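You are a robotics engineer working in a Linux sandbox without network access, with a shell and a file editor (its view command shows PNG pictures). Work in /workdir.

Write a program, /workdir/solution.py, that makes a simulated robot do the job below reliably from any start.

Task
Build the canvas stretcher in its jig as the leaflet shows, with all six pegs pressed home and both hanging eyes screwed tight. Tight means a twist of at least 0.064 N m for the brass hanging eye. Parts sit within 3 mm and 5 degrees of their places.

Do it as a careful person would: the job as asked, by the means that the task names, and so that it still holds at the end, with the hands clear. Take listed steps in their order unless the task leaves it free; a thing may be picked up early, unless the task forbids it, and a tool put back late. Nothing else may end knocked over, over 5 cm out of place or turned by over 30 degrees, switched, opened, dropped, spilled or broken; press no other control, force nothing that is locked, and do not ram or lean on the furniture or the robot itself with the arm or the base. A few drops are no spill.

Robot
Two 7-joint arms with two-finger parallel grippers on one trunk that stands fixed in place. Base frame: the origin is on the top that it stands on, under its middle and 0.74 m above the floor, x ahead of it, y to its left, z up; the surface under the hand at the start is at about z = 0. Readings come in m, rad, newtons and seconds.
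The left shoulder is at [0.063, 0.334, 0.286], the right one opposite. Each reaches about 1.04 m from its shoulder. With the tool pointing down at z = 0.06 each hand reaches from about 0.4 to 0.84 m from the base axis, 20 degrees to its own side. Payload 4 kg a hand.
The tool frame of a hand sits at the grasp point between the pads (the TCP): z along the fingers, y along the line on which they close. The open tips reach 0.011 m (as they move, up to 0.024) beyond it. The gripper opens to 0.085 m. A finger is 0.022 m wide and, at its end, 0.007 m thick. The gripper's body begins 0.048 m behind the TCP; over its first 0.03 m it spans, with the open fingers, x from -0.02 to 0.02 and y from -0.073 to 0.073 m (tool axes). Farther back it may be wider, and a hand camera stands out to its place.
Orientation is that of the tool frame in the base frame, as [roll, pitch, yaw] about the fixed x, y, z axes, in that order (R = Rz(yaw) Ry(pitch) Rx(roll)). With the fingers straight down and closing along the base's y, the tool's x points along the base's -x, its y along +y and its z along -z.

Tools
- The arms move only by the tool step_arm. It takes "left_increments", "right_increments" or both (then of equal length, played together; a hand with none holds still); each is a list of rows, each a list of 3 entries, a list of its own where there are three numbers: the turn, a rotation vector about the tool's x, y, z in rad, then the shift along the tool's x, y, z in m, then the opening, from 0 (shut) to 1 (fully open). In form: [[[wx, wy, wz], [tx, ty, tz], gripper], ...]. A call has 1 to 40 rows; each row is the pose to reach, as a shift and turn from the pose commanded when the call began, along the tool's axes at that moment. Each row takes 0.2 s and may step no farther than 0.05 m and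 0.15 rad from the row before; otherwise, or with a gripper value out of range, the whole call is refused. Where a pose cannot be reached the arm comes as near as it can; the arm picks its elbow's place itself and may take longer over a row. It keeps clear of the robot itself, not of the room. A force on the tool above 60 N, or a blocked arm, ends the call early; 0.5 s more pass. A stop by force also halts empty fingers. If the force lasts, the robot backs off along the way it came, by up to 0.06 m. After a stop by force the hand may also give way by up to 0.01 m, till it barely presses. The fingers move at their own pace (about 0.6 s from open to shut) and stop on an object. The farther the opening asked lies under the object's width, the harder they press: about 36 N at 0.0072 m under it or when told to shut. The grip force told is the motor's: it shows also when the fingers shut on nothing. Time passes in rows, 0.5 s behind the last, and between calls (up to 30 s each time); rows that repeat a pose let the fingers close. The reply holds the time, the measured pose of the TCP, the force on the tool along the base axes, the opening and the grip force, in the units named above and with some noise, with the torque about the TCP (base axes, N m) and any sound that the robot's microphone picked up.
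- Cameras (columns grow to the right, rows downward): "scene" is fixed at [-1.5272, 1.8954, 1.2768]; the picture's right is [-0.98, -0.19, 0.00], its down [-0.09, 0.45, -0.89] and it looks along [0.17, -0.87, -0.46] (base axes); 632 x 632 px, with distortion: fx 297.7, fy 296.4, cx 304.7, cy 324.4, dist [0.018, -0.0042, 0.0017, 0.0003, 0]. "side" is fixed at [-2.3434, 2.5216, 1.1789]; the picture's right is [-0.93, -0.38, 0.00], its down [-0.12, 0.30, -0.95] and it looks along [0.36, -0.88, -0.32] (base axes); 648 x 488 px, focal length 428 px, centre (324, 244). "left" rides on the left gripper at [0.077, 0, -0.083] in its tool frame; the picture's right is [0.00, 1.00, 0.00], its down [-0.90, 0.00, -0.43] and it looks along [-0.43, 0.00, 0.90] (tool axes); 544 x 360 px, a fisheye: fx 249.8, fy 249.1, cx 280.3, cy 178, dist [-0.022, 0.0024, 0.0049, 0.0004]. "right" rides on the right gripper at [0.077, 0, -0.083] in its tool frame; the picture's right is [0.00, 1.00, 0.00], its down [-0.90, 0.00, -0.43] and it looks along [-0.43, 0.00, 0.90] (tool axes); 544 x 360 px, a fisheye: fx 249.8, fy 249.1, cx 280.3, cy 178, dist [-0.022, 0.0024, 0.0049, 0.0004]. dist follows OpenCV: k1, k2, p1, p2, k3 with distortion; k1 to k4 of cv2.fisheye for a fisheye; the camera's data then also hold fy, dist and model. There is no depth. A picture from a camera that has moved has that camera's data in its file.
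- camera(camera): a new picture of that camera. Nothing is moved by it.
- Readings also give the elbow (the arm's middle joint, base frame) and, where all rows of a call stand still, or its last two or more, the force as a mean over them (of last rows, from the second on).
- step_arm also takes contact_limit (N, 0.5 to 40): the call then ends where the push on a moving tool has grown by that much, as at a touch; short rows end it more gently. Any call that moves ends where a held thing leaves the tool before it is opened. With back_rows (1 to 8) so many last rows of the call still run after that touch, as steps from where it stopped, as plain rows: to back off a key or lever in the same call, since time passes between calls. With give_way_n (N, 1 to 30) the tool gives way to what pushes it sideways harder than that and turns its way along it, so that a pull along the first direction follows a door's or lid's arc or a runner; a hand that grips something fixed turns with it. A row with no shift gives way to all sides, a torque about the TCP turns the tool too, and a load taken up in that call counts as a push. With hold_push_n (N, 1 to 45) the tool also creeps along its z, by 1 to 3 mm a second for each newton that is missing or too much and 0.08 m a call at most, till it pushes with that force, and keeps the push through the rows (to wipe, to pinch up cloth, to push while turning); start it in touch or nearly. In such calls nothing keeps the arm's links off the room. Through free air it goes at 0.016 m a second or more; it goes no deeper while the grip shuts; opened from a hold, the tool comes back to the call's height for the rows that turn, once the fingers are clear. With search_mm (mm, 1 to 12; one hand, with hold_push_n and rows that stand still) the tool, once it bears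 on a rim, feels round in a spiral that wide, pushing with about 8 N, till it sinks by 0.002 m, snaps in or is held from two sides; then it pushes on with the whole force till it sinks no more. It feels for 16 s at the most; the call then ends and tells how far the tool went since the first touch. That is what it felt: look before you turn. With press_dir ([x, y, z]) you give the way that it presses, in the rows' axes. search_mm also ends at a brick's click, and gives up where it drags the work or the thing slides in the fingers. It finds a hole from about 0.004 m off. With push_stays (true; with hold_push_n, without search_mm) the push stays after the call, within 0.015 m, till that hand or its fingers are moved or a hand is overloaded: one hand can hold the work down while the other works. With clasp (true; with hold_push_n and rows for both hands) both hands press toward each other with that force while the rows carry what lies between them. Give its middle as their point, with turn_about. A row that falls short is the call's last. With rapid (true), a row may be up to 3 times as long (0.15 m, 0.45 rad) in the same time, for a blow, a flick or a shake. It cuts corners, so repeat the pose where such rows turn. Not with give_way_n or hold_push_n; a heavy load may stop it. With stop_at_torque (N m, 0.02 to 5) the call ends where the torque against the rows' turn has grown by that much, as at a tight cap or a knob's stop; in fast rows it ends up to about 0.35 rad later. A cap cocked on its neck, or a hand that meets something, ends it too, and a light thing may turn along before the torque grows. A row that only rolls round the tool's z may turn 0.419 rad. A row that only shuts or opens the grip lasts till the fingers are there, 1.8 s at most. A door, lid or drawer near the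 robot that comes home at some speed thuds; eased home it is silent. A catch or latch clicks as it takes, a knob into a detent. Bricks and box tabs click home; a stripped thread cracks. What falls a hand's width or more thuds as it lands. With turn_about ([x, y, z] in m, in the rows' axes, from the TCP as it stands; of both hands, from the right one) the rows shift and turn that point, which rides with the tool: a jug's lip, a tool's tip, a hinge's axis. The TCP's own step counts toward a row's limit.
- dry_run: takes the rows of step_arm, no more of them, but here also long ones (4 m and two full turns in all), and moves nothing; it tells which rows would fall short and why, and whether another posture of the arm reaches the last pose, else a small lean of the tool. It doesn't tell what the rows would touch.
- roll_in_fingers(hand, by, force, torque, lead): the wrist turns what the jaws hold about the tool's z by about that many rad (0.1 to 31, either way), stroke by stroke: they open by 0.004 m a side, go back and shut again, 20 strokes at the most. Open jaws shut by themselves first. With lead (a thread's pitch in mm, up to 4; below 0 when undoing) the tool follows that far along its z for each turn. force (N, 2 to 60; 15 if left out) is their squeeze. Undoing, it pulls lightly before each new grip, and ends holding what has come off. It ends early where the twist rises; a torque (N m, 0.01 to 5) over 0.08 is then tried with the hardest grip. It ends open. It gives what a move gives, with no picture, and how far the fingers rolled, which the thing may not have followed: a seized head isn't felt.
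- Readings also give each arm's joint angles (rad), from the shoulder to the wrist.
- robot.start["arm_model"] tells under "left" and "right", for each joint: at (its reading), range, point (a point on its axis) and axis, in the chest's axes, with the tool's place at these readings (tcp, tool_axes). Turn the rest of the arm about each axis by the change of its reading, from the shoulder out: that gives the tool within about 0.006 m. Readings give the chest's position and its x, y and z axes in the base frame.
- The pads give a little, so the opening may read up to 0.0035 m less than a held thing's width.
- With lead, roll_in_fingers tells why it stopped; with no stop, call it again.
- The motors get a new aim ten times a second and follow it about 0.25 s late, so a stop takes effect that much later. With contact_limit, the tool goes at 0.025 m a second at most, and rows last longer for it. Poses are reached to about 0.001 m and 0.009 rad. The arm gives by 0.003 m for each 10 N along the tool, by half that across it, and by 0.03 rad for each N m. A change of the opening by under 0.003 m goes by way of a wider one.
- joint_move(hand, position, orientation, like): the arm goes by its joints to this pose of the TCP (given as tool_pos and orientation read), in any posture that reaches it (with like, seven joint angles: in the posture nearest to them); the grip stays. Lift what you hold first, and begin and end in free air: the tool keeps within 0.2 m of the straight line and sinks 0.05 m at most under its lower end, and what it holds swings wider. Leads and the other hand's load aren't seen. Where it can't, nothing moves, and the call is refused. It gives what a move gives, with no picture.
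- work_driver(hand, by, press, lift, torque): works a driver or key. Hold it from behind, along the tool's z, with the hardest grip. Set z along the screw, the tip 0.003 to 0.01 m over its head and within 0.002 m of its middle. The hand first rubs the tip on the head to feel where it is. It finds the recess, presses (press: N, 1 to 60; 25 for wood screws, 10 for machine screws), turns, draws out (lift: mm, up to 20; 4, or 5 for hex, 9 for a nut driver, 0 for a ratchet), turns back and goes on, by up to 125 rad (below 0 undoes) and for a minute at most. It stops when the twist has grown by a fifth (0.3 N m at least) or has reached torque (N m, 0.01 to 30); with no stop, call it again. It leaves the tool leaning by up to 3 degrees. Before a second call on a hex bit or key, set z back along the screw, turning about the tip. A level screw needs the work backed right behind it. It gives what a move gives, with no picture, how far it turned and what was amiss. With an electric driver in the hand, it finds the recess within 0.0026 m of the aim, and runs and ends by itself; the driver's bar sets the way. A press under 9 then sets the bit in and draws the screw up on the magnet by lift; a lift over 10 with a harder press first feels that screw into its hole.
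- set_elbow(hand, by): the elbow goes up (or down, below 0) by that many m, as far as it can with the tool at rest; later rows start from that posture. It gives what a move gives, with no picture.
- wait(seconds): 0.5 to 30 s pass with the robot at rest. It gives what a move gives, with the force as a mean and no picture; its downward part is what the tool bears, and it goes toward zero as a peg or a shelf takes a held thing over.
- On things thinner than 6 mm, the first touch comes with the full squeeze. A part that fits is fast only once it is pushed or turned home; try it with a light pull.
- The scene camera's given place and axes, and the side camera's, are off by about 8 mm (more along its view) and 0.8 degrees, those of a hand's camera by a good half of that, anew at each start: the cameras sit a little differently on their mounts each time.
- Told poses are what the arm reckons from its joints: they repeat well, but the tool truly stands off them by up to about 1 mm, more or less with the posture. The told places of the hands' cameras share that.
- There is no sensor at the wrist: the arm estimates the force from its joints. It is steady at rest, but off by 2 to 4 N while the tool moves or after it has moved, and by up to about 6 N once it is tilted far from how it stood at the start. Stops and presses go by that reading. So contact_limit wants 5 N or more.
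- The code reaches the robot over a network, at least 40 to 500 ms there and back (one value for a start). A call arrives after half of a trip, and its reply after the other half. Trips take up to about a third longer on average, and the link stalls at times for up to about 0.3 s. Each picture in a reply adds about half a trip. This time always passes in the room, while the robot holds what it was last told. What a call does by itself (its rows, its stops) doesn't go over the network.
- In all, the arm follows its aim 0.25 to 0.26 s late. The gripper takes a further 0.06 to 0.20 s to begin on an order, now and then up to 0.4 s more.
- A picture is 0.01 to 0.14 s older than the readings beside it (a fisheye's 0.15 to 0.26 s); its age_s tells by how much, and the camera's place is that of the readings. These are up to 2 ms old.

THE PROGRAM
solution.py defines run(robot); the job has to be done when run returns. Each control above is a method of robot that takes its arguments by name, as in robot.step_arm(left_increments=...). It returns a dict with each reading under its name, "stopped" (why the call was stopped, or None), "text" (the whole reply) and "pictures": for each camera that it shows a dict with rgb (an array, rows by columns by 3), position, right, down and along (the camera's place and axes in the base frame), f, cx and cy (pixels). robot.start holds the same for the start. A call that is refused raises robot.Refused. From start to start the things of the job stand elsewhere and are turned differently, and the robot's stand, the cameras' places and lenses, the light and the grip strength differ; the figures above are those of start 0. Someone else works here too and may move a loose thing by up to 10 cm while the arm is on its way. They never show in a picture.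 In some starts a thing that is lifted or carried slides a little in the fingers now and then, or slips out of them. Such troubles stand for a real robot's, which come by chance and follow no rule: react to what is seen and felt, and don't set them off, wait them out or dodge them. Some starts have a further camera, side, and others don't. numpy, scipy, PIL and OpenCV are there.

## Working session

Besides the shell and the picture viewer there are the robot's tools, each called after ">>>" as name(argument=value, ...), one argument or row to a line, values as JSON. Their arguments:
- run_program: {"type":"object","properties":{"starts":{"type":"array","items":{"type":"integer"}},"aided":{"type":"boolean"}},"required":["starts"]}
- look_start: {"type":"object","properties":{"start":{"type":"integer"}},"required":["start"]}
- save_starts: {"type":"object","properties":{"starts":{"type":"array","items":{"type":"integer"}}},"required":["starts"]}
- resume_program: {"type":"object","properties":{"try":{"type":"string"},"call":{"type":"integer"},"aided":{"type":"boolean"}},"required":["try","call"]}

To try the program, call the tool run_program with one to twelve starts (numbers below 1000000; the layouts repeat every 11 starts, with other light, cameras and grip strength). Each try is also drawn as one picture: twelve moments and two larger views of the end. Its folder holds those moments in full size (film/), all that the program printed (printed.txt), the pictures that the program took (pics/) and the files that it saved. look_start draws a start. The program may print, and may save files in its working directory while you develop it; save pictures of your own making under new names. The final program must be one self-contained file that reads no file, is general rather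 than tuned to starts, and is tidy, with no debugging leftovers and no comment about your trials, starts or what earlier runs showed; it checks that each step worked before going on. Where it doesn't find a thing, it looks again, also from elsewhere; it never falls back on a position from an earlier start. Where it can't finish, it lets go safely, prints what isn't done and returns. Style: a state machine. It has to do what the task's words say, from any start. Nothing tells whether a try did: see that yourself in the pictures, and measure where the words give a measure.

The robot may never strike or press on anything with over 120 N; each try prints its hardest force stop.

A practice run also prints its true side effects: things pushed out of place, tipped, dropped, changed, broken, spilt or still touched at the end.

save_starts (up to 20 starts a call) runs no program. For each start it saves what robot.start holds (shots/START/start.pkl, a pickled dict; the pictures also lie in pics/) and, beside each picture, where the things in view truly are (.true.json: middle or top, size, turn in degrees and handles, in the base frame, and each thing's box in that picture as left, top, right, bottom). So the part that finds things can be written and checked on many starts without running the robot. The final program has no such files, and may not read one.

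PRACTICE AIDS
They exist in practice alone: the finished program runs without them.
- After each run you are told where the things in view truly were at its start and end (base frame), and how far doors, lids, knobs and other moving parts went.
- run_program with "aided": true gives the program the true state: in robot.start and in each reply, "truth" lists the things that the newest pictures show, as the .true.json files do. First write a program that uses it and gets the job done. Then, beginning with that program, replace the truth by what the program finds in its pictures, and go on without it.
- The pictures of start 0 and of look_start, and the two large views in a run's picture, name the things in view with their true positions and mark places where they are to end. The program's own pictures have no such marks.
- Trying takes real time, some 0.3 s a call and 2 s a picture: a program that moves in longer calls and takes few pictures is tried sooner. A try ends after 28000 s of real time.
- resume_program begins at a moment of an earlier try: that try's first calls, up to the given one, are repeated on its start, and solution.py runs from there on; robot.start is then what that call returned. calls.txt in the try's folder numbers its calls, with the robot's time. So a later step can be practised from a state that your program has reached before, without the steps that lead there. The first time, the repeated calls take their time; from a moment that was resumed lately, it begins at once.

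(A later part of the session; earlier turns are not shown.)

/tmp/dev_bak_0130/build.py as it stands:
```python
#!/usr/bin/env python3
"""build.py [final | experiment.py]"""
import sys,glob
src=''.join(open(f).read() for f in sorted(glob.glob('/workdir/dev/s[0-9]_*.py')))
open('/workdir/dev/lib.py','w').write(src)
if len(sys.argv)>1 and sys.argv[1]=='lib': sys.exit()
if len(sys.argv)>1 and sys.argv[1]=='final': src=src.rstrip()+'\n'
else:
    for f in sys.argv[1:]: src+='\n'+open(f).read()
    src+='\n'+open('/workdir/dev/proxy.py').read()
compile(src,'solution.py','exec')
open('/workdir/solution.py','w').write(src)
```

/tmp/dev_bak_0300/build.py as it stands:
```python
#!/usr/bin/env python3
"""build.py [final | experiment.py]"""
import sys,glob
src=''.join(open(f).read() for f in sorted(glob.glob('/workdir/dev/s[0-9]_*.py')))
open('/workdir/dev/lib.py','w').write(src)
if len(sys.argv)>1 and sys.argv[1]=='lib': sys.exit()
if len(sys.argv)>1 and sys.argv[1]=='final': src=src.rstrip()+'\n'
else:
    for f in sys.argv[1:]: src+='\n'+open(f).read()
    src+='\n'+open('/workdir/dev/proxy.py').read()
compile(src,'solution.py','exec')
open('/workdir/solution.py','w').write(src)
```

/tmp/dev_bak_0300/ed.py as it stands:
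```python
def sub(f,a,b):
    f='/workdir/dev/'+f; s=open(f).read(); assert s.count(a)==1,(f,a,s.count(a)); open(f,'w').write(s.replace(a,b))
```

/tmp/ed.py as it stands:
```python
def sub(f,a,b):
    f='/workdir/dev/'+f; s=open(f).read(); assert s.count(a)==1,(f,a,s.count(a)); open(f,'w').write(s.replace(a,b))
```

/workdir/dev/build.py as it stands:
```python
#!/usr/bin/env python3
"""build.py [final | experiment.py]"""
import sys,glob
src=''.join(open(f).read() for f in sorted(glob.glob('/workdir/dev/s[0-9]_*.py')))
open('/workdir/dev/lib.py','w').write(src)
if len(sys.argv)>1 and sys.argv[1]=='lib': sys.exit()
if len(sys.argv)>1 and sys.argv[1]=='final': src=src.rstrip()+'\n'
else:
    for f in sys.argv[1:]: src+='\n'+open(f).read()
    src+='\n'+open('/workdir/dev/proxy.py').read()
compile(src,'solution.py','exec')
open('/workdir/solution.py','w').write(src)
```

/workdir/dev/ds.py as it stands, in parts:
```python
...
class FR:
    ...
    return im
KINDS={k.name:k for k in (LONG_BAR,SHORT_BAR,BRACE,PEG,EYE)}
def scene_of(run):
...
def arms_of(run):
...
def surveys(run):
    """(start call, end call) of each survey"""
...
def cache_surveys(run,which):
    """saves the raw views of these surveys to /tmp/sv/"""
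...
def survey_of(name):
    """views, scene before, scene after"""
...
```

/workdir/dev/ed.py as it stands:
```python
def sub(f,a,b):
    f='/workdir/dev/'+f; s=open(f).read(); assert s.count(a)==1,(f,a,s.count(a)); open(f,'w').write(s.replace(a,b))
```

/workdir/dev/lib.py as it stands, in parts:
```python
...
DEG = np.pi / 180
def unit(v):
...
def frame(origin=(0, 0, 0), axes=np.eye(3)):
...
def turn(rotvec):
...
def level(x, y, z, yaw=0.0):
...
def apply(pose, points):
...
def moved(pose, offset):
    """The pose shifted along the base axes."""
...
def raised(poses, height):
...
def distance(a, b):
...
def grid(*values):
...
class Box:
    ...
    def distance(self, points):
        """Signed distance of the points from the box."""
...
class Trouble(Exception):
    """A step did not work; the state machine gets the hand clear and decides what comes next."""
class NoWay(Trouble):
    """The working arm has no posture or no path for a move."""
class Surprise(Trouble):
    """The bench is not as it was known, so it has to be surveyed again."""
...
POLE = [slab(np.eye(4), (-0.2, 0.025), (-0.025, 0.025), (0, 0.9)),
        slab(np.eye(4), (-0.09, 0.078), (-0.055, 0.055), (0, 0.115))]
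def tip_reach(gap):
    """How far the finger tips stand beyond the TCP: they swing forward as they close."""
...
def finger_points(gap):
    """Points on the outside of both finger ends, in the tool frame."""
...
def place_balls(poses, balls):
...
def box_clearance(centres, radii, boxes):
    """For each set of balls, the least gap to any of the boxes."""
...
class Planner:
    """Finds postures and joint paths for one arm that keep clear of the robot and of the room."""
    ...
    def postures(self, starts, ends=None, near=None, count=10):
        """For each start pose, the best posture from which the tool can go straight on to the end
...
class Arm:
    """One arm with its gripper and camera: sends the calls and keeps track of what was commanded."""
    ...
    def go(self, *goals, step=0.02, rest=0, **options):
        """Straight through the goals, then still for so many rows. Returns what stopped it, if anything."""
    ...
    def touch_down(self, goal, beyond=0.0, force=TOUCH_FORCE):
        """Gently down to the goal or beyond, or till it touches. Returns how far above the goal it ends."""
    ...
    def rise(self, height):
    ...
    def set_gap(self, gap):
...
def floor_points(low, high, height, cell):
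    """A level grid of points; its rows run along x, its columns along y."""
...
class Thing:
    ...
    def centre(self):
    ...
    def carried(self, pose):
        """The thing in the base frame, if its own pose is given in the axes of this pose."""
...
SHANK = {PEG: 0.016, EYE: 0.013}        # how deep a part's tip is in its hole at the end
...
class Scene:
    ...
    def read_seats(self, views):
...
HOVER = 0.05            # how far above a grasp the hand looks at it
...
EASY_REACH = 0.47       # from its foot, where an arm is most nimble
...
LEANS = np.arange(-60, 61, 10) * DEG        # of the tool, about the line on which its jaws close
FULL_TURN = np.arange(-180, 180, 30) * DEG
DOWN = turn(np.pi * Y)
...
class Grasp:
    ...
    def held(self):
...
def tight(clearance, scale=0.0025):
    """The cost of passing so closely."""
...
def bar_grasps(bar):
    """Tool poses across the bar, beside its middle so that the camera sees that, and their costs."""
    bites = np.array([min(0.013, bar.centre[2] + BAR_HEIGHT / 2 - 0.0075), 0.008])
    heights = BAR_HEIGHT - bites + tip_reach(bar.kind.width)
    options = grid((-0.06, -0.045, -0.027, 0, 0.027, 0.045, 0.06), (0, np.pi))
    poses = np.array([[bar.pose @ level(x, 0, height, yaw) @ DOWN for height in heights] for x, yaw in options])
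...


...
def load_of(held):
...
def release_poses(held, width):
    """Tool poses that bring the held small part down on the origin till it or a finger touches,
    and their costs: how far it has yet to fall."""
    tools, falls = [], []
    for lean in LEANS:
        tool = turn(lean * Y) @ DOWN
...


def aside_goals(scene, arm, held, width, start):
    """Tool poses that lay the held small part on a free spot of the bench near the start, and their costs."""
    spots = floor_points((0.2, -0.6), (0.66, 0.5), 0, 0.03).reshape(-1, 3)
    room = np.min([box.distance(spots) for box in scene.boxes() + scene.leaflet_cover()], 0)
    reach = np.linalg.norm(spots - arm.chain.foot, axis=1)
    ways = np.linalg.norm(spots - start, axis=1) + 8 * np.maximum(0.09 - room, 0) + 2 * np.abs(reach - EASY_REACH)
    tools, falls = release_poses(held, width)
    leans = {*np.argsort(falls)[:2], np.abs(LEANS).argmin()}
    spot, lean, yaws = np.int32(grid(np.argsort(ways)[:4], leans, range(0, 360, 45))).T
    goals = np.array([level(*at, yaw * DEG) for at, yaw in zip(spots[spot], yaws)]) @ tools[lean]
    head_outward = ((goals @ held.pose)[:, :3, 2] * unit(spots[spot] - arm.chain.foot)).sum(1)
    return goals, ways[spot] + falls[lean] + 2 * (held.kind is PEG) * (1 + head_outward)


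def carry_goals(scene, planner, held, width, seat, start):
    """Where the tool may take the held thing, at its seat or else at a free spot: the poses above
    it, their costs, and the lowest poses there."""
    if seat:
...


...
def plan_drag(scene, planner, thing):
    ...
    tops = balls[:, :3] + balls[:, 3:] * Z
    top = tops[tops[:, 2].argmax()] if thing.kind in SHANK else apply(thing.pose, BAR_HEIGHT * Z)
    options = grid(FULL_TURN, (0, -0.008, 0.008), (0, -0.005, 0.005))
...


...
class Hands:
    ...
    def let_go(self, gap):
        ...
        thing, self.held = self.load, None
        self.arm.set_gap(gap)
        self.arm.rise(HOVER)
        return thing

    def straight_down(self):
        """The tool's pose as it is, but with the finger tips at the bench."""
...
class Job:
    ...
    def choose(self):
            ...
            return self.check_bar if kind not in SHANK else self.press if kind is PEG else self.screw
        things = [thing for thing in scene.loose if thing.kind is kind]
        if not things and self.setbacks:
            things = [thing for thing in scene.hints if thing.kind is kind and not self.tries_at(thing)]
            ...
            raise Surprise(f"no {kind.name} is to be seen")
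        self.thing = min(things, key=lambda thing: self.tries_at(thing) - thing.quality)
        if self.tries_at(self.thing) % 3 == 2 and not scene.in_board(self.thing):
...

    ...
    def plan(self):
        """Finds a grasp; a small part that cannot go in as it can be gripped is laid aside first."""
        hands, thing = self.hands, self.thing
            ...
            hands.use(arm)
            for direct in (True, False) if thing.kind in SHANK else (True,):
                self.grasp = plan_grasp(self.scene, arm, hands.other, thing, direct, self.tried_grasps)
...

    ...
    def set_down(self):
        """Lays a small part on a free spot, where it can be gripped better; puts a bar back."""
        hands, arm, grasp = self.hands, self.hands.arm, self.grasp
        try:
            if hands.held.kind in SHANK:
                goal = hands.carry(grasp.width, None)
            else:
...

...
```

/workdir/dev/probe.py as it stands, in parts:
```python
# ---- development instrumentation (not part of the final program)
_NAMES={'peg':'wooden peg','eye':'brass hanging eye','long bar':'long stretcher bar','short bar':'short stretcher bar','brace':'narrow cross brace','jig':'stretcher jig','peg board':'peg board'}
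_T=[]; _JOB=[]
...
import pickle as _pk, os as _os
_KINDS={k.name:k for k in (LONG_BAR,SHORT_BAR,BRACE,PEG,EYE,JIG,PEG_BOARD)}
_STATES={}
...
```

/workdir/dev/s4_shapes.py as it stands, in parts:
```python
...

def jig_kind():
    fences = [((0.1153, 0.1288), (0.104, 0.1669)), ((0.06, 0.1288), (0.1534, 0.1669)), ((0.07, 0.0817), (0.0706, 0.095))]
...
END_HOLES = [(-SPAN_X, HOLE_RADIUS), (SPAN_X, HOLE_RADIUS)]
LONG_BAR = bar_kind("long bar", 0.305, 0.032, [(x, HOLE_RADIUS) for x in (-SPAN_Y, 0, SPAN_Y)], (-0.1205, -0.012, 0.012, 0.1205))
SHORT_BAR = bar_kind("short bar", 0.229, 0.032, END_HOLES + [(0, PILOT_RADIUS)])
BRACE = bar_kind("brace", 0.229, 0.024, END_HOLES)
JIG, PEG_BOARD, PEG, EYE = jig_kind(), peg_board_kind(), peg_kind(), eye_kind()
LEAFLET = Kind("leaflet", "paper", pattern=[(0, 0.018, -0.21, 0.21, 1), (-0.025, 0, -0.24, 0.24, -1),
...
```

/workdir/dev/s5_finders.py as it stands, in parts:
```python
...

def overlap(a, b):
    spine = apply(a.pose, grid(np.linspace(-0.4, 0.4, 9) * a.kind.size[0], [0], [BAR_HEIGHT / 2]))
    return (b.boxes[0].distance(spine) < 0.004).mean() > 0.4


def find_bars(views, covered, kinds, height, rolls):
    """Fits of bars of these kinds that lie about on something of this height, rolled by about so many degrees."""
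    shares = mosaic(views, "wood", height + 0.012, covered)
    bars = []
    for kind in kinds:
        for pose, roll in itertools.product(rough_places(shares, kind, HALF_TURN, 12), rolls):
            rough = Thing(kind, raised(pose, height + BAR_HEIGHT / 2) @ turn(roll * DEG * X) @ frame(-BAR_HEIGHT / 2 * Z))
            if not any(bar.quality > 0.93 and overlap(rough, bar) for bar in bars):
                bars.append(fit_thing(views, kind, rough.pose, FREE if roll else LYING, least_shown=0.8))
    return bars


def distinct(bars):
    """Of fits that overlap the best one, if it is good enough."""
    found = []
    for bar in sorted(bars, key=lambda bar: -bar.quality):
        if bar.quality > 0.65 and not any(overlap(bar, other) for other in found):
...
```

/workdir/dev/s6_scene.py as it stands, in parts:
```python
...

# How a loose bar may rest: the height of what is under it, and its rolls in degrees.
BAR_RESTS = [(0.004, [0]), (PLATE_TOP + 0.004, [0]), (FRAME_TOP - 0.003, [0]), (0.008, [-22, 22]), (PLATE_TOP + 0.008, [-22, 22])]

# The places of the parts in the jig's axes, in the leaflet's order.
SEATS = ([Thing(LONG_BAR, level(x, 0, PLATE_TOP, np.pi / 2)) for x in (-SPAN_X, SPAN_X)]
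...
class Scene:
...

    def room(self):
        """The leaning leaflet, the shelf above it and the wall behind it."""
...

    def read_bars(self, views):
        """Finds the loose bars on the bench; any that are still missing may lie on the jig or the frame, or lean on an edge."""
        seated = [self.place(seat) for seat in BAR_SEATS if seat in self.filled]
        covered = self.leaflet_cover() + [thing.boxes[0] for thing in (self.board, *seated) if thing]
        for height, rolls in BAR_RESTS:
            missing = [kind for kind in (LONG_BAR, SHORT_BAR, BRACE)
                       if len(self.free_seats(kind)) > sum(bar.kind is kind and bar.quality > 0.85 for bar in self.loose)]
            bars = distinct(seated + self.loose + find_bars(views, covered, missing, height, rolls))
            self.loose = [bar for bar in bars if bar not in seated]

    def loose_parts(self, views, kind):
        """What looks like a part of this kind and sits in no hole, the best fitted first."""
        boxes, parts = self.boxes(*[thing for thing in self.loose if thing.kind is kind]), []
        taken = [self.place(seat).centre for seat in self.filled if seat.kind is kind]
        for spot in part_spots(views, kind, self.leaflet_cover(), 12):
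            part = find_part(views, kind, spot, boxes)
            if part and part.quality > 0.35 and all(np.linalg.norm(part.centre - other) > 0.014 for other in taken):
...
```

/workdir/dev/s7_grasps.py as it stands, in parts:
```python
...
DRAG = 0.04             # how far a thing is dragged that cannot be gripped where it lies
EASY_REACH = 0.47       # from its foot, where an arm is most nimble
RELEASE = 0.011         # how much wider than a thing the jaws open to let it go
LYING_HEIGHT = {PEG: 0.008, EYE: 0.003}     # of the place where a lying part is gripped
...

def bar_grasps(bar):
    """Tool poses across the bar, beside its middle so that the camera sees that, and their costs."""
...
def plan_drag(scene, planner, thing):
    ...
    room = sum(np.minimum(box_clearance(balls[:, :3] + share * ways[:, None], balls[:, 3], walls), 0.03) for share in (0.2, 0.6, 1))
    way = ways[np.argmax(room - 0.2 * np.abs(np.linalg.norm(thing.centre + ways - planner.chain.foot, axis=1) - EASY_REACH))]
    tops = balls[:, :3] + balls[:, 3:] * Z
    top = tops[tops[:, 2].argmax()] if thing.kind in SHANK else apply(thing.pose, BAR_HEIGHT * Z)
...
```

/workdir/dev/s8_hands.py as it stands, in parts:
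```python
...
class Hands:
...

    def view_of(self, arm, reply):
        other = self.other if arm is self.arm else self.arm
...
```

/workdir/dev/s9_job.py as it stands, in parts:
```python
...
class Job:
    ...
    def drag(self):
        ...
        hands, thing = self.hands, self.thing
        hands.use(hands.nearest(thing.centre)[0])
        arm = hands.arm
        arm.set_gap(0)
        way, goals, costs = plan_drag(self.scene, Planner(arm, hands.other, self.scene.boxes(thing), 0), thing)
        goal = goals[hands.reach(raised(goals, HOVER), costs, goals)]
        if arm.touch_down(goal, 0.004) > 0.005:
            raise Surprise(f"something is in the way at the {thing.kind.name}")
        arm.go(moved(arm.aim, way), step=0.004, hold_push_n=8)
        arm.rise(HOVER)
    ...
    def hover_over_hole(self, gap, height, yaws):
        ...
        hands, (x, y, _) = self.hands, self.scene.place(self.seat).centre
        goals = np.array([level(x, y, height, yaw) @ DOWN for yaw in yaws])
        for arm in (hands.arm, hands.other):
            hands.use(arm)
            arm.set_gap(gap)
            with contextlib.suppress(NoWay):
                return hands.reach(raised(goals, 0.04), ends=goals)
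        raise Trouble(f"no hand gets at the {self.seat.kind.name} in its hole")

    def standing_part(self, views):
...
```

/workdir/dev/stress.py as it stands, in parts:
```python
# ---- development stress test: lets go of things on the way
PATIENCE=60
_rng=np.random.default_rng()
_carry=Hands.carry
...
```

```bash
cd /workdir; dev/py - <<'E'
from ed import sub
# shapes
sub('s4_shapes.py','''def jig_kind():''','''def side_kind(bar, notches, toward):
    """The bar as it lies on its side, with its top toward +y and its notches toward +y or -y (toward: 1 or -1)."""
    x, y, top = bar.size[0] / 2, BAR_HEIGHT / 2, bar.width
    stops = [x, *notches[::-1], -x]
    corners = [(-x, -y), (x, -y)] + [(at, i % 2 * y) for i, span in enumerate(zip(stops, stops[1:])) for at in span]
    outline = np.vstack([edge(corners[i - 1], corners[i], top) for i in range(len(corners))])
    balls = bar.balls[:, [0, 2, 1, 3]] + [0, -y, top / 2, 0]
    return Kind(bar.name + " on its side", "wood", [((-x, x), (-y, y), (0, top))], framed((-x, x), (-y, y), 0.012),
                outline * [1, toward, 1, 1, toward, 1, 1], balls, width=BAR_HEIGHT)


def jig_kind():''')
sub('s4_shapes.py','''LONG_BAR = bar_kind("long bar", 0.305, 0.032, [(x, HOLE_RADIUS) for x in (-SPAN_Y, 0, SPAN_Y)], (-0.1205, -0.012, 0.012, 0.1205))
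''','''LONG_NOTCHES, SHORT_NOTCHES = (-0.1205, -0.012, 0.012, 0.1205), (-0.0825, 0.0825)
LONG_BAR = bar_kind("long bar", 0.305, 0.032, [(x, HOLE_RADIUS) for x in (-SPAN_Y, 0, SPAN_Y)], LONG_NOTCHES)
''')
sub('s4_shapes.py','''JIG, PEG_BOARD, PEG, EYE =''','''ON_SIDE = {LONG_BAR: side_kind(LONG_BAR, LONG_NOTCHES, 1), SHORT_BAR: side_kind(SHORT_BAR, SHORT_NOTCHES, -1),
           BRACE: side_kind(BRACE, SHORT_NOTCHES, -1)}
JIG, PEG_BOARD, PEG, EYE =''')
# finders
s=open('/workdir/dev/s5_finders.py').read()
a=s.index("def overlap"); b=s.index("def distinct")
s=s[:a]+'''def overlap(a, b):
    spine = a.centre + np.outer(np.linspace(-0.4, 0.4, 9) * a.kind.size[0], a.pose[:3, 0])
    return (b.boxes[0].distance(spine) < 0.004).mean() > 0.4


def find_bars(views, covered, kinds, height, tilts, stages):
    """Fits of bars of these kinds with their middle at about this height. Each fit starts from one of
    the tilts (rotation vectors in degrees) and goes through the stages (stiffness and reach)."""
    shares = mosaic(views, "wood", height + 0.003, covered)
    bars = []
    for kind in kinds:
        for pose, tilt in itertools.product(rough_places(shares, kind, HALF_TURN, 12), tilts):
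            bar = Thing(kind, raised(pose, height) @ turn(tilt * DEG) @ frame(-kind.size[2] / 2 * Z))
            if not any(other.quality > 0.93 and overlap(bar, other) for other in bars):
                for stiffness, reach in stages:
                    bar = fit_thing(views, kind, bar.pose, stiffness, 0.8, reach=reach)
                bars.append(bar)
    return bars


'''+s[b:]
open('/workdir/dev/s5_finders.py','w').write(s)
s=open('/workdir/dev/s6_scene.py').read()
a=s.index("# How a loose bar may rest"); b=s.index("# The places of the parts in the jig")
s=s[:a]+s[b:]
a=s.index("    def read_bars"); b=s.index("    def loose_parts")
s=s[:a]+'''    def read_bars(self, views):
        """Finds the loose bars on the bench. Any that are still missing may have fallen: they may lean
        on an edge, lie across the frame, or lie on their side."""
        seated = [self.place(seat) for seat in BAR_SEATS if seat in self.filled]
        covered = self.leaflet_cover() + [thing.boxes[0] for thing in (self.board, *seated) if thing]
        pitched, wide = np.outer((0, -12, 12), Y), [(LYING, 0.016), (FREE, 0.006)]
        searches = [(False, 0.013, [0 * Y], [(LYING, 0.006)]), (False, 0.02, [0 * Y], wide)]
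        searches += [(False, height, pitched, wide) for height in (0.044, 0.032)]
        searches += [(True, height, [0 * Z, 180 * Z], wide) for height in (0.018, 0.033, 0.046)]
        for on_side, *search in searches:
            missing = [ON_SIDE[kind] if on_side else kind for kind in ON_SIDE
                       if len(self.free_seats(kind)) > sum(bar.quality > 0.85 for bar in self.loose_ones(kind))]
            bars = distinct(seated + self.loose + find_bars(views, covered, missing, *search))
            self.loose = [bar for bar in bars if bar not in seated]

'''+s[b:]
s=s.replace('''    def room(self):''','''    def loose_ones(self, kind):
        return [thing for thing in self.loose if thing.kind in (kind, ON_SIDE.get(kind))]

    def room(self):''')
s=s.replace("self.boxes(*[thing for thing in self.loose if thing.kind is kind]), []","self.boxes(*self.loose_ones(kind)), []")
open('/workdir/dev/s6_scene.py','w').write(s)
E
cat > /tmp/s4.py <<'E'
from ds import *
print(surveys('023_start35')[:5])
cache_surveys('023_start35',[c for c,_ in surveys('023_start35')][1:4])
E
dev/py /tmp/s4.py; sed -i "s/m=\[b for b in found if getattr.*/m=[b for b in found if b.kind in (NM[t['name']],ON_SIDE[NM[t['name']]])]/" /tmp/s5.py; dev/py /tmp/s5.py
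```

```text
[(0, 42), (87, 128), (129, 170), (171, 211), (212, 253)]
022_start43_632 3s filled [0, 1, 2]
022_start43_78 5s filled [0]
    long bar q0.87 d[ 0.  -0.6  0.4] yaw-0.4 tilt20.6/21
023_start35_129 9s filled [0]
    long bar on its side q0.99 d[ 0.2 -0.3  0.1] yaw0.3 tilt0.6/90
023_start35_171 9s filled [0]
    long bar on its side q0.99 d[ 0.2 -0.1  0.3] yaw0.3 tilt1.1/90
023_start35_87 7s filled [0]
    long bar on its side q0.99 d[ 0.4 -0.2  0.3] yaw0.3 tilt1.6/90
023_start41_445 3s filled [0]
023_start41_530 3s filled [0, 1]
023_start41_587 8s filled [0, 1]
    MISSED short stretcher bar [0.294, -0.138, 0.04] 0.0 3
023_start41_651 5s filled [0, 1, 2]
    short bar q0.92 d[-0.   0.4  0.4] yaw-0.2 tilt2.8/3
023_start43_1081 7s filled [0, 1, 2, 3]
    MISSED narrow cross brace [0.356, 0.029, 0.039] 0.0 9
023_start43_227 10s filled [0, 1]
    short bar q0.97 d[-0.2 -0.4  0.3] yaw0.5 tilt16.8/17
    short bar q0.84 d[-0.4 -0.5  0.4] yaw0.5 tilt2.2/2
023_start43_277 5s filled [0, 1]
    short bar q0.93 d[-0.  -0.6  0. ] yaw0.3 tilt16.6/17
    short bar q0.87 d[-0.2 -0.1  0.2] yaw0.3 tilt4.1/4
023_start43_485 5s filled [0, 1, 2, 3]
    brace q0.89 d[-0.2 -0.6  0.2] yaw0.6 tilt9.8/10
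023_start43_569 5s filled [0, 1, 2, 3]
    brace q0.90 d[-0.4 -0.7  0.6] yaw0.4 tilt9.8/10
023_start43_651 6s filled [0, 1, 2, 3]
    brace q0.91 d[-0.3 -0.8  0.4] yaw0.4 tilt9.6/10
023_start43_726 12s filled [0, 1]
    MISSED narrow cross brace [0.359, 0.045, 0.039] -1.0 10
    short bar q0.84 d[ 0.4 -0.1  0.4] yaw-0.1 tilt0.7/0
    short bar q0.98 d[-0.2 -0.1  0.5] yaw-0.2 tilt4.6/5
023_start43_800 11s filled [0, 1, 3]
    MISSED narrow cross brace [0.358, 0.044, 0.039] -1.0 10
023_start43_997 9s filled [0, 1, 3]
    MISSED narrow cross brace [0.353, 0.022, 0.039] -15.0 9
    short bar q0.98 d[ 0.  -0.4 -0.3] yaw-0.1 tilt15.1/16
```

```bash
cd /workdir; sed -i 's/rough_places(shares, kind, HALF_TURN, 12), tilts/rough_places(shares, kind, HALF_TURN, 12, 0.3), tilts/' dev/s5_finders.py; dev/py /tmp/s5.py 41_587 43_1081 43_726 43_800 43_997 35_87 41_530
```

```text
023_start35_87 14s filled [0]
    long bar on its side q0.99 d[ 0.4 -0.2  0.3] yaw0.3 tilt1.6/90
023_start41_530 3s filled [0, 1]
023_start41_587 10s filled [0, 1]
    short bar q0.90 d[-0.2  1.   0.3] yaw-0.5 tilt3.1/3
023_start43_1081 3s filled [0, 1, 2, 3]
    brace q0.91 d[ 0.1 -0.2  0.1] yaw-0.0 tilt9.4/9
023_start43_726 22s filled [0, 1]
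    brace q0.92 d[-0.3 -0.4  0.4] yaw0.4 tilt9.7/10
    short bar q0.84 d[ 0.4 -0.1  0.4] yaw-0.1 tilt0.7/0
    short bar q0.98 d[-0.2 -0.1  0.5] yaw-0.2 tilt4.6/5
023_start43_800 11s filled [0, 1, 3]
    brace q0.93 d[ 0.1 -0.1  0.5] yaw0.3 tilt9.6/10
023_start43_997 9s filled [0, 1, 3]
    brace q0.91 d[ 0.1 -0.4 -0.3] yaw-0.4 tilt9.2/9
    short bar q0.98 d[ 0.  -0.4 -0.3] yaw-0.1 tilt15.1/16
```

```bash
cd /workdir; dev/py - <<'E'
from ed import sub
sub('s7_grasps.py','''    bites = np.array([min(0.013, bar.centre[2] + BAR_HEIGHT / 2 - 0.0075), 0.008])
    heights = BAR_HEIGHT - bites + tip_reach(bar.kind.width)
''','''    top = bar.kind.size[2]
    heights = top - np.array([min(0.013, bar.centre[2] + top / 2 - 0.0075), 0.008]) + tip_reach(bar.kind.width)
''')
sub('s7_grasps.py','''    """Tool poses that bring the held small part down on the origin till it or a finger touches,
    and their costs: how far it has yet to fall."""
    tools, falls = [], []
''','''    """Tool poses that bring the held thing down on the origin till it or a finger touches, and their
    costs: how far a small part has yet to fall. A bar on its side is tipped so that it falls upright."""
    if held.kind not in SHANK:
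        tool = turn(TIPPED * held.carried(DOWN).pose[:3, 0]) @ DOWN
        bar = held.carried(tool)
        return np.array([moved(tool, -np.r_[bar.centre[:2], bar.boxes[0].corners()[:, 2].min()])]), np.zeros(1)
    tools, falls = [], []
''')
sub('s7_grasps.py','''FULL_TURN =''','''TIPPED = 50 * DEG                           # a bar on its side that is tipped so far falls upright
FULL_TURN =''')
s=open('/workdir/dev/s7_grasps.py').read()
a=s.index("def aside_goals"); b=s.index("def carry_goals")
s=s[:a]+'''def aside_goals(scene, arm, held, width, start):
    """Tool poses that lay the held thing on a free spot of the bench near the start, and their costs."""
    spots, boxes = floor_points((0.2, -0.6), (0.66, 0.5), 0, 0.03).reshape(-1, 3), scene.boxes() + scene.leaflet_cover()
    cramped = np.maximum(0.08 + held.kind.size.max() / 4 - np.min([box.distance(spots) for box in boxes], 0), 0)
    reach = np.linalg.norm(spots - arm.chain.foot, axis=1)
    ways = np.linalg.norm(spots - start, axis=1) + 8 * cramped + 2 * np.abs(reach - EASY_REACH)
    tools, falls = release_poses(held, width)
    leans = {*np.argsort(falls)[:2], len(tools) // 2}
    spot, lean, yaws = np.int32(grid(np.argsort(ways)[:4], leans, range(0, 360, 45))).T
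    goals = np.array([level(*at, yaw * DEG) for at, yaw in zip(spots[spot], yaws)]) @ tools[lean]
    head_outward = ((goals @ held.pose)[:, :3, 2] * unit(spots[spot] - arm.chain.foot)).sum(1)
    load = load_of(held)
    room = box_clearance(place_balls(goals, load), load[:, 3], boxes + POLE)
    return goals, ways[spot] + falls[lean] + tight(room - 0.005, 0.01) + 2 * (held.kind is PEG) * (1 + head_outward)


'''+s[b:]
s=s.replace("else apply(thing.pose, BAR_HEIGHT * Z)","else apply(thing.pose, thing.kind.size[2] * Z)")
open('/workdir/dev/s7_grasps.py','w').write(s)
sub('s8_hands.py','''        self.arm.set_gap(gap)
        self.arm.rise(HOVER)
''','''        self.arm.set_gap(gap)
        if thing.kind in ON_SIDE.values():
            self.arm.go(self.arm.aim @ frame(-0.035 * Z), step=0.005)
        self.arm.rise(HOVER)
''')
sub('s9_job.py','''        things = [thing for thing in scene.loose if thing.kind is kind]
''','''        things = scene.loose_ones(kind)
''')
sub('s9_job.py','''key=lambda thing: self.tries_at(thing) - thing.quality)''','''key=lambda thing: self.tries_at(thing) - thing.quality - 20 * thing.centre[2])''')
sub('s9_job.py','''        """Finds a grasp; a small part that cannot go in as it can be gripped is laid aside first."""''',
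'''        """Finds a grasp; a thing that cannot go in as it can be gripped is laid aside first."""''')
sub('s9_job.py','''if thing.kind in SHANK else (True,):''','''if thing.kind in SHANK else (thing.kind in ON_SIDE,):''')
sub('s9_job.py','''        """Lays a small part on a free spot, where it can be gripped better; puts a bar back."""
        hands, arm, grasp = self.hands, self.hands.arm, self.grasp
        try:
            if hands.held.kind in SHANK:
''','''        """Lays the thing on a free spot, where it can be gripped better; an upright bar is put back."""
        hands, arm, grasp = self.hands, self.hands.arm, self.grasp
        self.outdated |= hands.held.kind in ON_SIDE.values()
        try:
            if hands.held.kind not in ON_SIDE:
''')
E
cat > /tmp/s8.py <<'E'
from ds import *
import lib
V,sc,after=survey_of('023_start35_87'); sc.jig,sc.board,sc.loose=after.jig,after.board,[]; sc.read_seats(V); sc.read_bars(V); sc.loose+=[t for t in after.loose if t.kind in SHANK]
arms=arms_of('013_start13')
bar=[b for b in sc.loose if 'side' in b.kind.name][0]
S=pickle.load(open('/workdir/runs/023_start35/states.pkl','rb')); st=S[min(S)]['start']; rd=dict(st); arms={h:Arm(FR(st),h,rd) for h in('left','right')}
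for K in ON_SIDE.values():
 for c,yaw in (((0.358,-0.019,0.017),81),((0.358,-0.019,0.017),261),((0.4,0.3,0.006),20),((0.58,-0.4,0),90),((0.35,-0.2,0.035),180)):
  b=Thing(K,level(*c,yaw*DEG)); sc.loose=[t for t in sc.loose if 'side' not in t.kind.name]+[b]; s=''
  for h,o in (('left','right'),('right','left')):
    t=time.time(); g=plan_grasp(sc,arms[h],arms[o],b,False); s+=f' | {h} {g and round(g.cost,1)} {time.time()-t:.1f}s'
    if g:
        pl=Planner(arms[h],arms[o],sc.boxes(b),g.width,load_of(g.held)); H,C,En=carry_goals(sc,pl,g.held,g.width,None,b.centre); C=C+pl.postures(H,En,g.posture,6)[1]; e=En[C.argmin()]; p=g.held.carried(e); s+=f' to {p.centre.round(2)} topdir z {p.pose[2,1]:.2f}'
  print(K.name[:5],c,s)
E
dev/py /tmp/s8.py
```

```text
long  (0.358, -0.019, 0.017)  | left 1.8 0.3s to [0.53 0.36 0.02] topdir z 0.77 | right None 0.1s
long  (0.358, -0.019, 0.017)  | left 1.7 0.4s to [0.53 0.36 0.02] topdir z 0.77 | right None 0.1s
long  (0.4, 0.3, 0.006)  | left 1.5 0.3s to [0.41 0.48 0.02] topdir z 0.77 | right 3.0 0.2s to [0.26 0.42 0.02] topdir z 0.77
long  (0.58, -0.4, 0)  | left None 0.0s | right None 0.2s
long  (0.35, -0.2, 0.035)  | left 2.0 0.4s to [0.53 0.36 0.02] topdir z 0.77 | right 3.5 0.2s to [ 0.62 -0.6   0.02] topdir z 0.77
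short (0.358, -0.019, 0.017)  | left 1.8 0.3s to [0.53 0.36 0.02] topdir z 0.77 | right None 0.1s
short (0.358, -0.019, 0.017)  | left 1.7 0.4s to [0.53 0.36 0.02] topdir z 0.77 | right None 0.1s
short (0.4, 0.3, 0.006)  | left 1.3 0.3s to [0.5  0.48 0.02] topdir z 0.77 | right 2.6 0.2s to [0.23 0.39 0.02] topdir z 0.77
short (0.58, -0.4, 0)  | left None 0.0s | right 2.6 0.2s to [ 0.56 -0.6   0.02] topdir z 0.77
short (0.35, -0.2, 0.035)  | left 2.0 0.3s to [0.53 0.36 0.02] topdir z 0.77 | right 2.6 0.3s to [ 0.59 -0.6   0.02] topdir z 0.77
brace (0.358, -0.019, 0.017)  | left None 0.2s | right None 0.1s
brace (0.358, -0.019, 0.017)  | left None 0.2s | right None 0.1s
brace (0.4, 0.3, 0.006)  | left None 0.2s | right None 0.1s
brace (0.58, -0.4, 0)  | left None 0.0s | right None 0.2s
brace (0.35, -0.2, 0.035)  | left None 0.2s | right None 0.2s
```

```bash
cd /workdir; dev/py - <<'E'
from ed import sub
sub('s7_grasps.py','''    if held.kind not in SHANK:
        tool = turn(TIPPED * held.carried(DOWN).pose[:3, 0]) @ DOWN
        bar = held.carried(tool)
        return np.array([moved(tool, -np.r_[bar.centre[:2], bar.boxes[0].corners()[:, 2].min()])]), np.zeros(1)
''','''    if held.kind not in SHANK:
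        tool = turn(TIPPED * held.carried(DOWN).pose[:3, 0]) @ DOWN
        bar = held.carried(tool)
        lowest = np.r_[bar.boxes[0].corners(), apply(tool, finger_points(width + RELEASE))][:, 2].min()
        return np.array([moved(tool, -np.r_[bar.centre[:2], lowest])]), np.zeros(1)
''')
sub('probe.py',"_NAMES={","_NAMES={'long bar on its side':'long stretcher bar','short bar on its side':'short stretcher bar','brace on its side':'narrow cross brace',")
sub('probe.py',"(LONG_BAR,SHORT_BAR,BRACE,PEG,EYE,JIG,PEG_BOARD)","(LONG_BAR,SHORT_BAR,BRACE,PEG,EYE,JIG,PEG_BOARD,*ON_SIDE.values())")
sub('ds.py',"(LONG_BAR,SHORT_BAR,BRACE,PEG,EYE)}","(LONG_BAR,SHORT_BAR,BRACE,PEG,EYE,*ON_SIDE.values())}")
sub('stress.py',"PATIENCE=60\n","""PATIENCE=40
_note=Job.note
def _note2(self,t):
    _note(self,t)
    if len(_TROUBLES)>=4 and len({x.split(':')[1] for x in _TROUBLES[-4:]})==1 and 'test' not in str(t): self.setbacks=99
Job.note=_note2
""")
E
dev/py /tmp/s8.py | tail -5
cat > /tmp/r.py <<'E'
RESUME=('023_start35',128)
DROP_BAR,DROP_SMALL,BARS_ONLY=0.0,0,True
_lay=Job.lay_bar; _flipped=set()
def lay_bar(self):
    h=self.hands; k=h.held.kind
    if k is LONG_BAR or k in _flipped: return _lay(self)
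    _flipped.add(k)
    tools=[]
    for sgn in (1,-1):
        tool=turn(sgn*80*DEG*X)@DOWN
        for x,y,yaw in grid((0.45,0.55),(0.2,0.3,0.4) if h.arm.name=='left' else (-0.62,0.25),np.arange(0,360,45)*DEG): tools.append(level(x,y,0.085,yaw)@tool)
    tools=np.array(tools); pl=h.planner(); room=box_clearance(place_balls(tools,h.held.balls)*[1,1,0.1],h.held.balls[:,3],pl.boxes)
    try: h.reach(tools[room>0.03])
    except NoWay: return _lay(self)
    h.arm.set_gap(0.085); h.arm.go(h.arm.aim@frame(-0.07*Z),step=0.045); h.arm.rise(0.05); h.arm.set_gap(0)
    raise Trouble('test drop')
Job.lay_bar=lay_bar
E
python3 dev/build.py dev/probe.py /tmp/r.py dev/stress.py
```

```text
brace (0.358, -0.019, 0.017)  | left 2.3 0.3s to [0.53 0.36 0.02] topdir z 0.77 | right None 0.1s
brace (0.358, -0.019, 0.017)  | left 2.2 0.4s to [0.53 0.36 0.02] topdir z 0.77 | right None 0.0s
brace (0.4, 0.3, 0.006)  | left 1.8 0.4s to [0.5  0.48 0.02] topdir z 0.77 | right 3.1 0.3s to [0.23 0.39 0.02] topdir z 0.77
brace (0.58, -0.4, 0)  | left None 0.0s | right 3.1 0.2s to [ 0.56 -0.6   0.02] topdir z 0.77
brace (0.35, -0.2, 0.035)  | left 2.5 0.3s to [0.53 0.36 0.02] topdir z 0.77 | right 3.1 0.3s to [ 0.59 -0.6   0.02] topdir z 0.77
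```

>>> resume_program(
  try="023_start35",
  call=128,
  aided=true,
)

```text
start 35: the program ran to its end; ended at 1141 s after 436 calls; force stops 0; side effects: none; picture: runs/024_start35/film.png
truly, at the start (base frame, m): long stretcher bar middle [0.4, 0.398, 0.009], turned 1.0 degrees; long stretcher bar middle [0.348, 0.234, 0.015], turned 2.0 degrees; narrow cross brace middle [0.386, 0.192, 0.015], turned -179.0 degrees; short stretcher bar middle [0.353, -0.288, 0.015], turned 0.0 degrees; short stretcher bar middle [0.353, -0.35, 0.015], turned 0.0 degrees; wooden peg middle [0.377, -0.528, 0.007], turned 160.0 degrees; wooden peg middle [0.477, -0.394, 0.02], turned -73.0 degrees; wooden peg middle [0.179, -0.215, 0.014], turned -106.0 degrees; wooden peg middle [0.15, -0.317, 0.014], turned -95.0 degrees; wooden peg middle [0.414, -0.577, 0.014], turned 127.0 degrees; wooden peg middle [0.521, -0.47, 0.014], turned -74.0 degrees; brass hanging eye middle [0.308, -0.475, 0.028], turned 102.0 degrees; brass hanging eye middle [0.482, -0.251, 0.005], turned 110.0 degrees; stretcher jig middle [0.353, -0.06, 0.013], turned -90.0 degrees; stretcher leaflet middle [0.648, -0.069, 0.133], turned -91.0 degrees; peg board middle [0.353, -0.385, 0.013], turned -90.0 degrees
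truly, at the end (base frame, m): long stretcher bar middle [0.451, -0.061, 0.026], turned 90.0 degrees; long stretcher bar middle [0.254, -0.06, 0.026], turned -90.0 degrees; narrow cross brace middle [0.352, -0.061, 0.026], turned 0.0 degrees; short stretcher bar middle [0.353, 0.076, 0.026], turned -180.0 degrees; short stretcher bar middle [0.353, -0.197, 0.026], turned -180.0 degrees; wooden peg middle [0.377, -0.528, 0.007], turned 160.0 degrees; wooden peg middle [0.477, -0.394, 0.02], turned -73.0 degrees; wooden peg middle [0.179, -0.215, 0.014], turned -106.0 degrees; wooden peg middle [0.15, -0.317, 0.014], turned -95.0 degrees; wooden peg middle [0.414, -0.577, 0.014], turned 127.0 degrees; wooden peg middle [0.521, -0.47, 0.014], turned -74.0 degrees; brass hanging eye middle [0.308, -0.475, 0.028], turned 102.0 degrees; brass hanging eye middle [0.482, -0.251, 0.005], turned 110.0 degrees; peg board middle [0.353, -0.385, 0.013], turned -90.0 degrees; basket middle [0.283, -0.86, 0.03], turned -90.0 degrees; inkpot middle [0.133, -0.86, 0.028], turned -70.0 degrees
truly, parts that move: white picture box inner wall turns from 90 (shut) to 0 (open) degrees: 0 at the start, 0 to 0 on the way, 0 at the end
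done 5/13 t=1140 128:no long bar is to be seen; 233:no hand gets at the long bar; 236:no hand gets at the long bar; 279:the left arm cannot get there; 281:no hand gets at the long bar; 284:no hand gets at the long bar; 328:the left arm cannot get there; 382:test drop; 493:test drop
```

```bash
cd /workdir; awk '/^== survey/{c=$6} /^    seen .*(bar|brace)|TILTED|TROUBLE|^== (drag|pick|set_down)|grasp cost/{print c": "$0}' runs/024_start35/out.txt | cut -c1-145; dev/tds 024_start35
```

```text
: !! TROUBLE no long bar is to be seen
129:     seen short bar q1.00 [ 352.8 -350.2   15.1] yaw0.1 tilt0.1 | err [-0.2 -0.2  0.1] true yaw 0 tilt 0
129:     seen short bar q1.00 [ 352.9 -288.3   15. ] yaw-0.1 tilt0.1 | err [-0.1 -0.3  0. ] true yaw 0 tilt 0
129:     seen brace q1.00 [386.4 189.   14.8] yaw1.8 tilt0.2 | err [ 0.4  0.  -0.2] true yaw -178 tilt 0
129:     seen long bar on its side q0.98 [358.  -19.2  33.4] yaw81.3 tilt0.1 | err [ 0.  -0.2  0.4] true yaw 81 tilt 90
129:     TILTED long stretcher bar [0.358, -0.019, 0.033] 81.0 90
129:     grasp cost 2.1 lean 0 gap 38 width 18 pad 27.0,-19.0 seat None
129: == pick t 360.5 call 171 right seat None
129: == set_down t 378.0 call 182 right seat None
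189:     seen short bar q1.00 [ 352.9 -350.    15.2] yaw-0.0 tilt0.2 | err [-0.1 -0.   0.2] true yaw 0 tilt 0
189:     seen short bar q1.00 [ 352.9 -288.1   15.2] yaw-0.1 tilt0.3 | err [-0.1 -0.1  0.2] true yaw 0 tilt 0
189:     seen brace q1.00 [386.2 189.1  15.2] yaw1.8 tilt0.2 | err [0.2 0.1 0.2] true yaw -178 tilt 0
189:     seen long bar q0.99 [202.8 329.   15.3] yaw50.1 tilt0.1 | err [-0.2 -0.   0.3] true yaw 50 tilt 0
189: !! TROUBLE no hand gets at the long bar
189: !! TROUBLE no hand gets at the long bar
237:     seen short bar q1.00 [ 352.9 -350.    14.8] yaw-0.1 tilt0.6 | err [-0.1 -0.  -0.2] true yaw 0 tilt 0
237:     seen short bar q1.00 [ 352.9 -288.1   14.9] yaw-0.1 tilt0.7 | err [-0.1 -0.1 -0.1] true yaw 0 tilt 0
237:     seen long bar q1.00 [202.7 329.   15.2] yaw50.1 tilt0.4 | err [-0.3  0.   0.2] true yaw 50 tilt 0
237:     seen brace q0.99 [386.2 189.3  15.2] yaw1.8 tilt0.1 | err [0.2 0.3 0.2] true yaw -178 tilt 0
237: == drag t 578.4 call 278 left seat None
237: !! TROUBLE the left arm cannot get there
237: !! TROUBLE no hand gets at the long bar
237: !! TROUBLE no hand gets at the long bar
285:     seen short bar q1.00 [ 352.8 -350.2   14.8] yaw0.1 tilt0.4 | err [-0.2 -0.2 -0.2] true yaw 0 tilt 0
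285:     seen brace q1.00 [386.5 189.3  14.9] yaw1.8 tilt0.0 | err [ 0.5  0.3 -0.1] true yaw -178 tilt 0
285:     seen long bar q1.00 [202.8 329.2  14.9] yaw50.2 tilt0.6 | err [-0.2  0.2 -0.1] true yaw 50 tilt 0
285:     seen short bar q0.98 [ 352.9 -288.1   14.7] yaw-0.0 tilt0.7 | err [-0.1 -0.1 -0.3] true yaw 0 tilt 0
285: == drag t 685.5 call 327 left seat None
285: !! TROUBLE the left arm cannot get there
285:     grasp cost 2.1 lean 0 gap 52 width 32 pad -27.0,-5.0 seat 1
285: == pick t 707.8 call 330 right seat 1
285:     grasp cost 1.4 lean 0 gap 52 width 32 pad -27.0,-5.0 seat 2
285: == pick t 761.3 call 364 right seat 2
285: !! TROUBLE test drop
383:     seen short bar q1.00 [ 352.8 -288.3   15. ] yaw-0.1 tilt0.2 | err [-0.2 -0.3  0. ] true yaw 0 tilt 0
383:     seen brace q1.00 [386.3 189.1  14.9] yaw1.8 tilt0.1 | err [ 0.3  0.1 -0.1] true yaw -178 tilt 0
383:     seen short bar q1.00 [ 429.8 -646.9    9.4] yaw1.8 tilt0.5 | err [-0.2  0.1  0.4] true yaw 2 tilt 0
383:     grasp cost 1.4 lean 0 gap 52 width 32 pad 27.0,-5.0 seat 2
383: == pick t 883.0 call 427 right seat 2
383:     grasp cost 1.4 lean 0 gap 52 width 32 pad 27.0,-7.1 seat 3
383: == pick t 923.2 call 452 right seat 3
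383:     grasp cost 1.3 lean 0 gap 44 width 24 pad 27.0,-5.0 seat 4
383: == pick t 965.8 call 477 left seat 4
383: !! TROUBLE test drop
494:     seen brace q1.00 [466.3 377.8   8.8] yaw19.2 tilt0.1 | err [ 0.3 -0.2 -0.2] true yaw -161 tilt 0
494:     grasp cost 1.1 lean 0 gap 44 width 24 pad 27.0,-7.7 seat 4
494: == pick t 1096.8 call 538 left seat 4
024_start35  !! SV SD SV !! !! SV !! !! !! SV !! B1:7,5,-0, !! SV B2:0, B3:1, !! SV B4:0,
```

```bash
cd /workdir; dev/py - <<'E'
from ed import sub
sub('s7_grasps.py','''    reach = np.linalg.norm(spots - arm.chain.foot, axis=1)
''','''    reach = np.linalg.norm(np.abs(spots) - np.abs(arm.chain.foot), axis=1)      # from the nearer arm
''')
sub('s9_job.py','''        hands.use(hands.nearest(thing.centre)[0])
        arm = hands.arm
        arm.set_gap(0)
        way, goals, costs = plan_drag(self.scene, Planner(arm, hands.other, self.scene.boxes(thing), 0), thing)
        goal = goals[hands.reach(raised(goals, HOVER), costs, goals)]
        if arm.touch_down(goal, 0.004) > 0.005:
            raise Surprise(f"something is in the way at the {thing.kind.name}")
''','''        way, goals, costs = plan_drag(self.scene, Planner(hands.arm, hands.other, self.scene.boxes(thing), 0), thing)
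        goal = goals[hands.hover(hands.nearest(thing.centre), 0, goals, costs)]
        arm = hands.arm
        if arm.touch_down(goal, 0.004) > 0.005:
            raise Surprise(f"something is in the way at the {thing.kind.name}")
''')
sub('s9_job.py','''        goals = np.array([level(x, y, height, yaw) @ DOWN for yaw in yaws])
        for arm in (hands.arm, hands.other):
            hands.use(arm)
            arm.set_gap(gap)
            with contextlib.suppress(NoWay):
                return hands.reach(raised(goals, 0.04), ends=goals)
        raise Trouble(f"no hand gets at the {self.seat.kind.name} in its hole")
''','''        hands.hover((hands.arm, hands.other), gap, np.array([level(x, y, height, yaw) @ DOWN for yaw in yaws]))
''')
sub('s8_hands.py','''    def view_of(self''','''    def hover(self, arms, gap, goals, costs=0.0):
        """Brings the first of the arms that can, with this opening, above the cheapest of the goals. Returns its index."""
        for arm in arms:
            self.use(arm)
            arm.set_gap(gap)
            with contextlib.suppress(NoWay):
                return self.reach(raised(goals, 0.04), costs, goals)
        raise NoWay("no hand gets there")

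    def view_of(self''')
sub('s7_grasps.py','''    way = ways[np.argmax(room - 0.2 * np.abs(np.linalg.norm(thing.centre + ways - planner.chain.foot, axis=1) - EASY_REACH))]
''','''    way = ways[np.argmax(room - 0.2 * awkward(thing.centre + ways, planner.arm))]
''')
sub('s7_grasps.py','''    reach = np.linalg.norm(np.abs(spots) - np.abs(arm.chain.foot), axis=1)      # from the nearer arm
    ways = np.linalg.norm(spots - start, axis=1) + 8 * cramped + 2 * np.abs(reach - EASY_REACH)
''','''    ways = np.linalg.norm(spots - start, axis=1) + 8 * cramped + 2 * awkward(spots, arm)
''')
sub('s7_grasps.py','''EASY_REACH = 0.47       # from its foot, where an arm is most nimble
''','')
sub('s7_grasps.py','''def bar_grasps(bar):''','''def awkward(spots, arm):
    """How far the spots lie from where this arm or its twin, whichever is nearer, is most nimble."""
    return np.abs(np.linalg.norm(np.abs(spots) - np.abs(arm.chain.foot), axis=1) - 0.47)


def bar_grasps(bar):''')
E
cat > /tmp/s9.py <<'E'
import re,sys,glob
for run in sys.argv[1:]:
    txt=open(f'/workdir/runs/{run}/out.txt').read()
    for blk in re.split(r'\n(?=== )',txt):
        if not blk.startswith('== lay_bar') or 'touch_down' not in blk: continue
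        head=blk.split('\n')[0].split(); pre=blk[:blk.index('touch_down')]
        bars=re.findall(r'fit (?:long bar|short bar|brace) q(\S+) .*?yaw(\S+) tilt(\S+) \| err \[(.*?)\]',pre); jig=re.findall(r'fit jig q(\S+) .*?yaw(\S+) tilt\S+ \| err \[(.*?)\]',pre)
        if int(head[-1])>1: continue
        print(run,head[-3],'seat',head[-1],'td',[round(float(x)) for x in re.findall(r'ends (\S+) above',blk)][:6],'off',re.findall(r'off (\[.*?\])',blk)[0],'bar',bars[-3] if len(bars)>2 else bars[-1],'jig',jig[-1:] )
E
python3 /tmp/s9.py 023_start43 023_start41 023_start30 023_start35 024_start35
```

```text
023_start43 left seat 0 td [1] off [ 0.1 -0.2] bar ('0.69', '-89.9', '0.3', ' 0.6 -0.7  0.8') jig [('0.91', '-0.1', ' 0.1 -1.  -2.1')]
023_start43 left seat 1 td [5, 0] off [0.6 0.2] bar ('0.96', '-89.9', '0.8', ' 0.1 -0.   0.5') jig [('0.98', '-0.1', '-0.1 -1.3 -2. ')]
023_start43 right seat 0 td [7, 7, 2] off [-0.1  0.1] bar ('0.66', '-90.1', '2.6', ' 0.2 -1.3  1.8') jig [('0.84', '-0.1', '-0.1 -0.  -3.5')]
023_start41 left seat 0 td [0] off [0.3 0. ] bar ('0.67', '-90.0', '0.9', ' 0.3 -0.7 -0.3') jig [('0.99', '-0.0', ' 0.3 -0.6 -3.1')]
023_start41 right seat 1 td [7, 7, 7, 7, 7, 8] off [ 0.  -0.3] bar ('0.95', '90.2', '2.2', ' 0.4 -0.4  3. ') jig [('0.94', '0.2', '-0.4  0.9 -2.1')]
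023_start41 right seat 1 td [6, 6, 1] off [0.7 0.3] bar ('0.93', '-90.4', '1.4', '-0.2  0.3  1.1') jig [('0.94', '-0.2', '-0.5  0.8 -2.4')]
023_start30 left seat 0 td [6, 6, 1] off [ 0.  -0.1] bar ('0.65', '90.3', '0.7', '-0.3 -0.6  1.2') jig [('0.93', '-0.1', '-0.3  0.5 -3.4')]
023_start30 right seat 1 td [6, 6, 1] off [0.4 0.4] bar ('0.93', '-89.7', '0.5', ' 0.3 -0.9  0.5') jig [('1.00', '0.2', '-0.7  0.6 -2.9')]
023_start35 left seat 0 td [8, 1] off [-0.1 -0.3] bar ('0.68', '-89.8', '0.4', ' 0.8 -0.6  0.9') jig [('0.93', '0.0', ' 0.3 -1.4 -3.2')]
024_start35 right seat 1 td [7, 5, 0] off [-0.2  0.5] bar ('0.98', '89.7', '1.2', '-0.2 -0.3 -1. ') jig [('1.00', '-0.0', ' 0.  -0.3 -3.1')]
```

```bash
cd /workdir; rm -f runs/023_start35/log.pkl; df -h /workdir | tail -1; echo "DROP_BAR,DROP_SMALL,BARS_ONLY=0.1,0.3,False" > /tmp/r.py; python3 dev/build.py dev/probe.py /tmp/r.py dev/stress.py
```

```text
/dev/vda        252G  5.0G   77G   7% /
```

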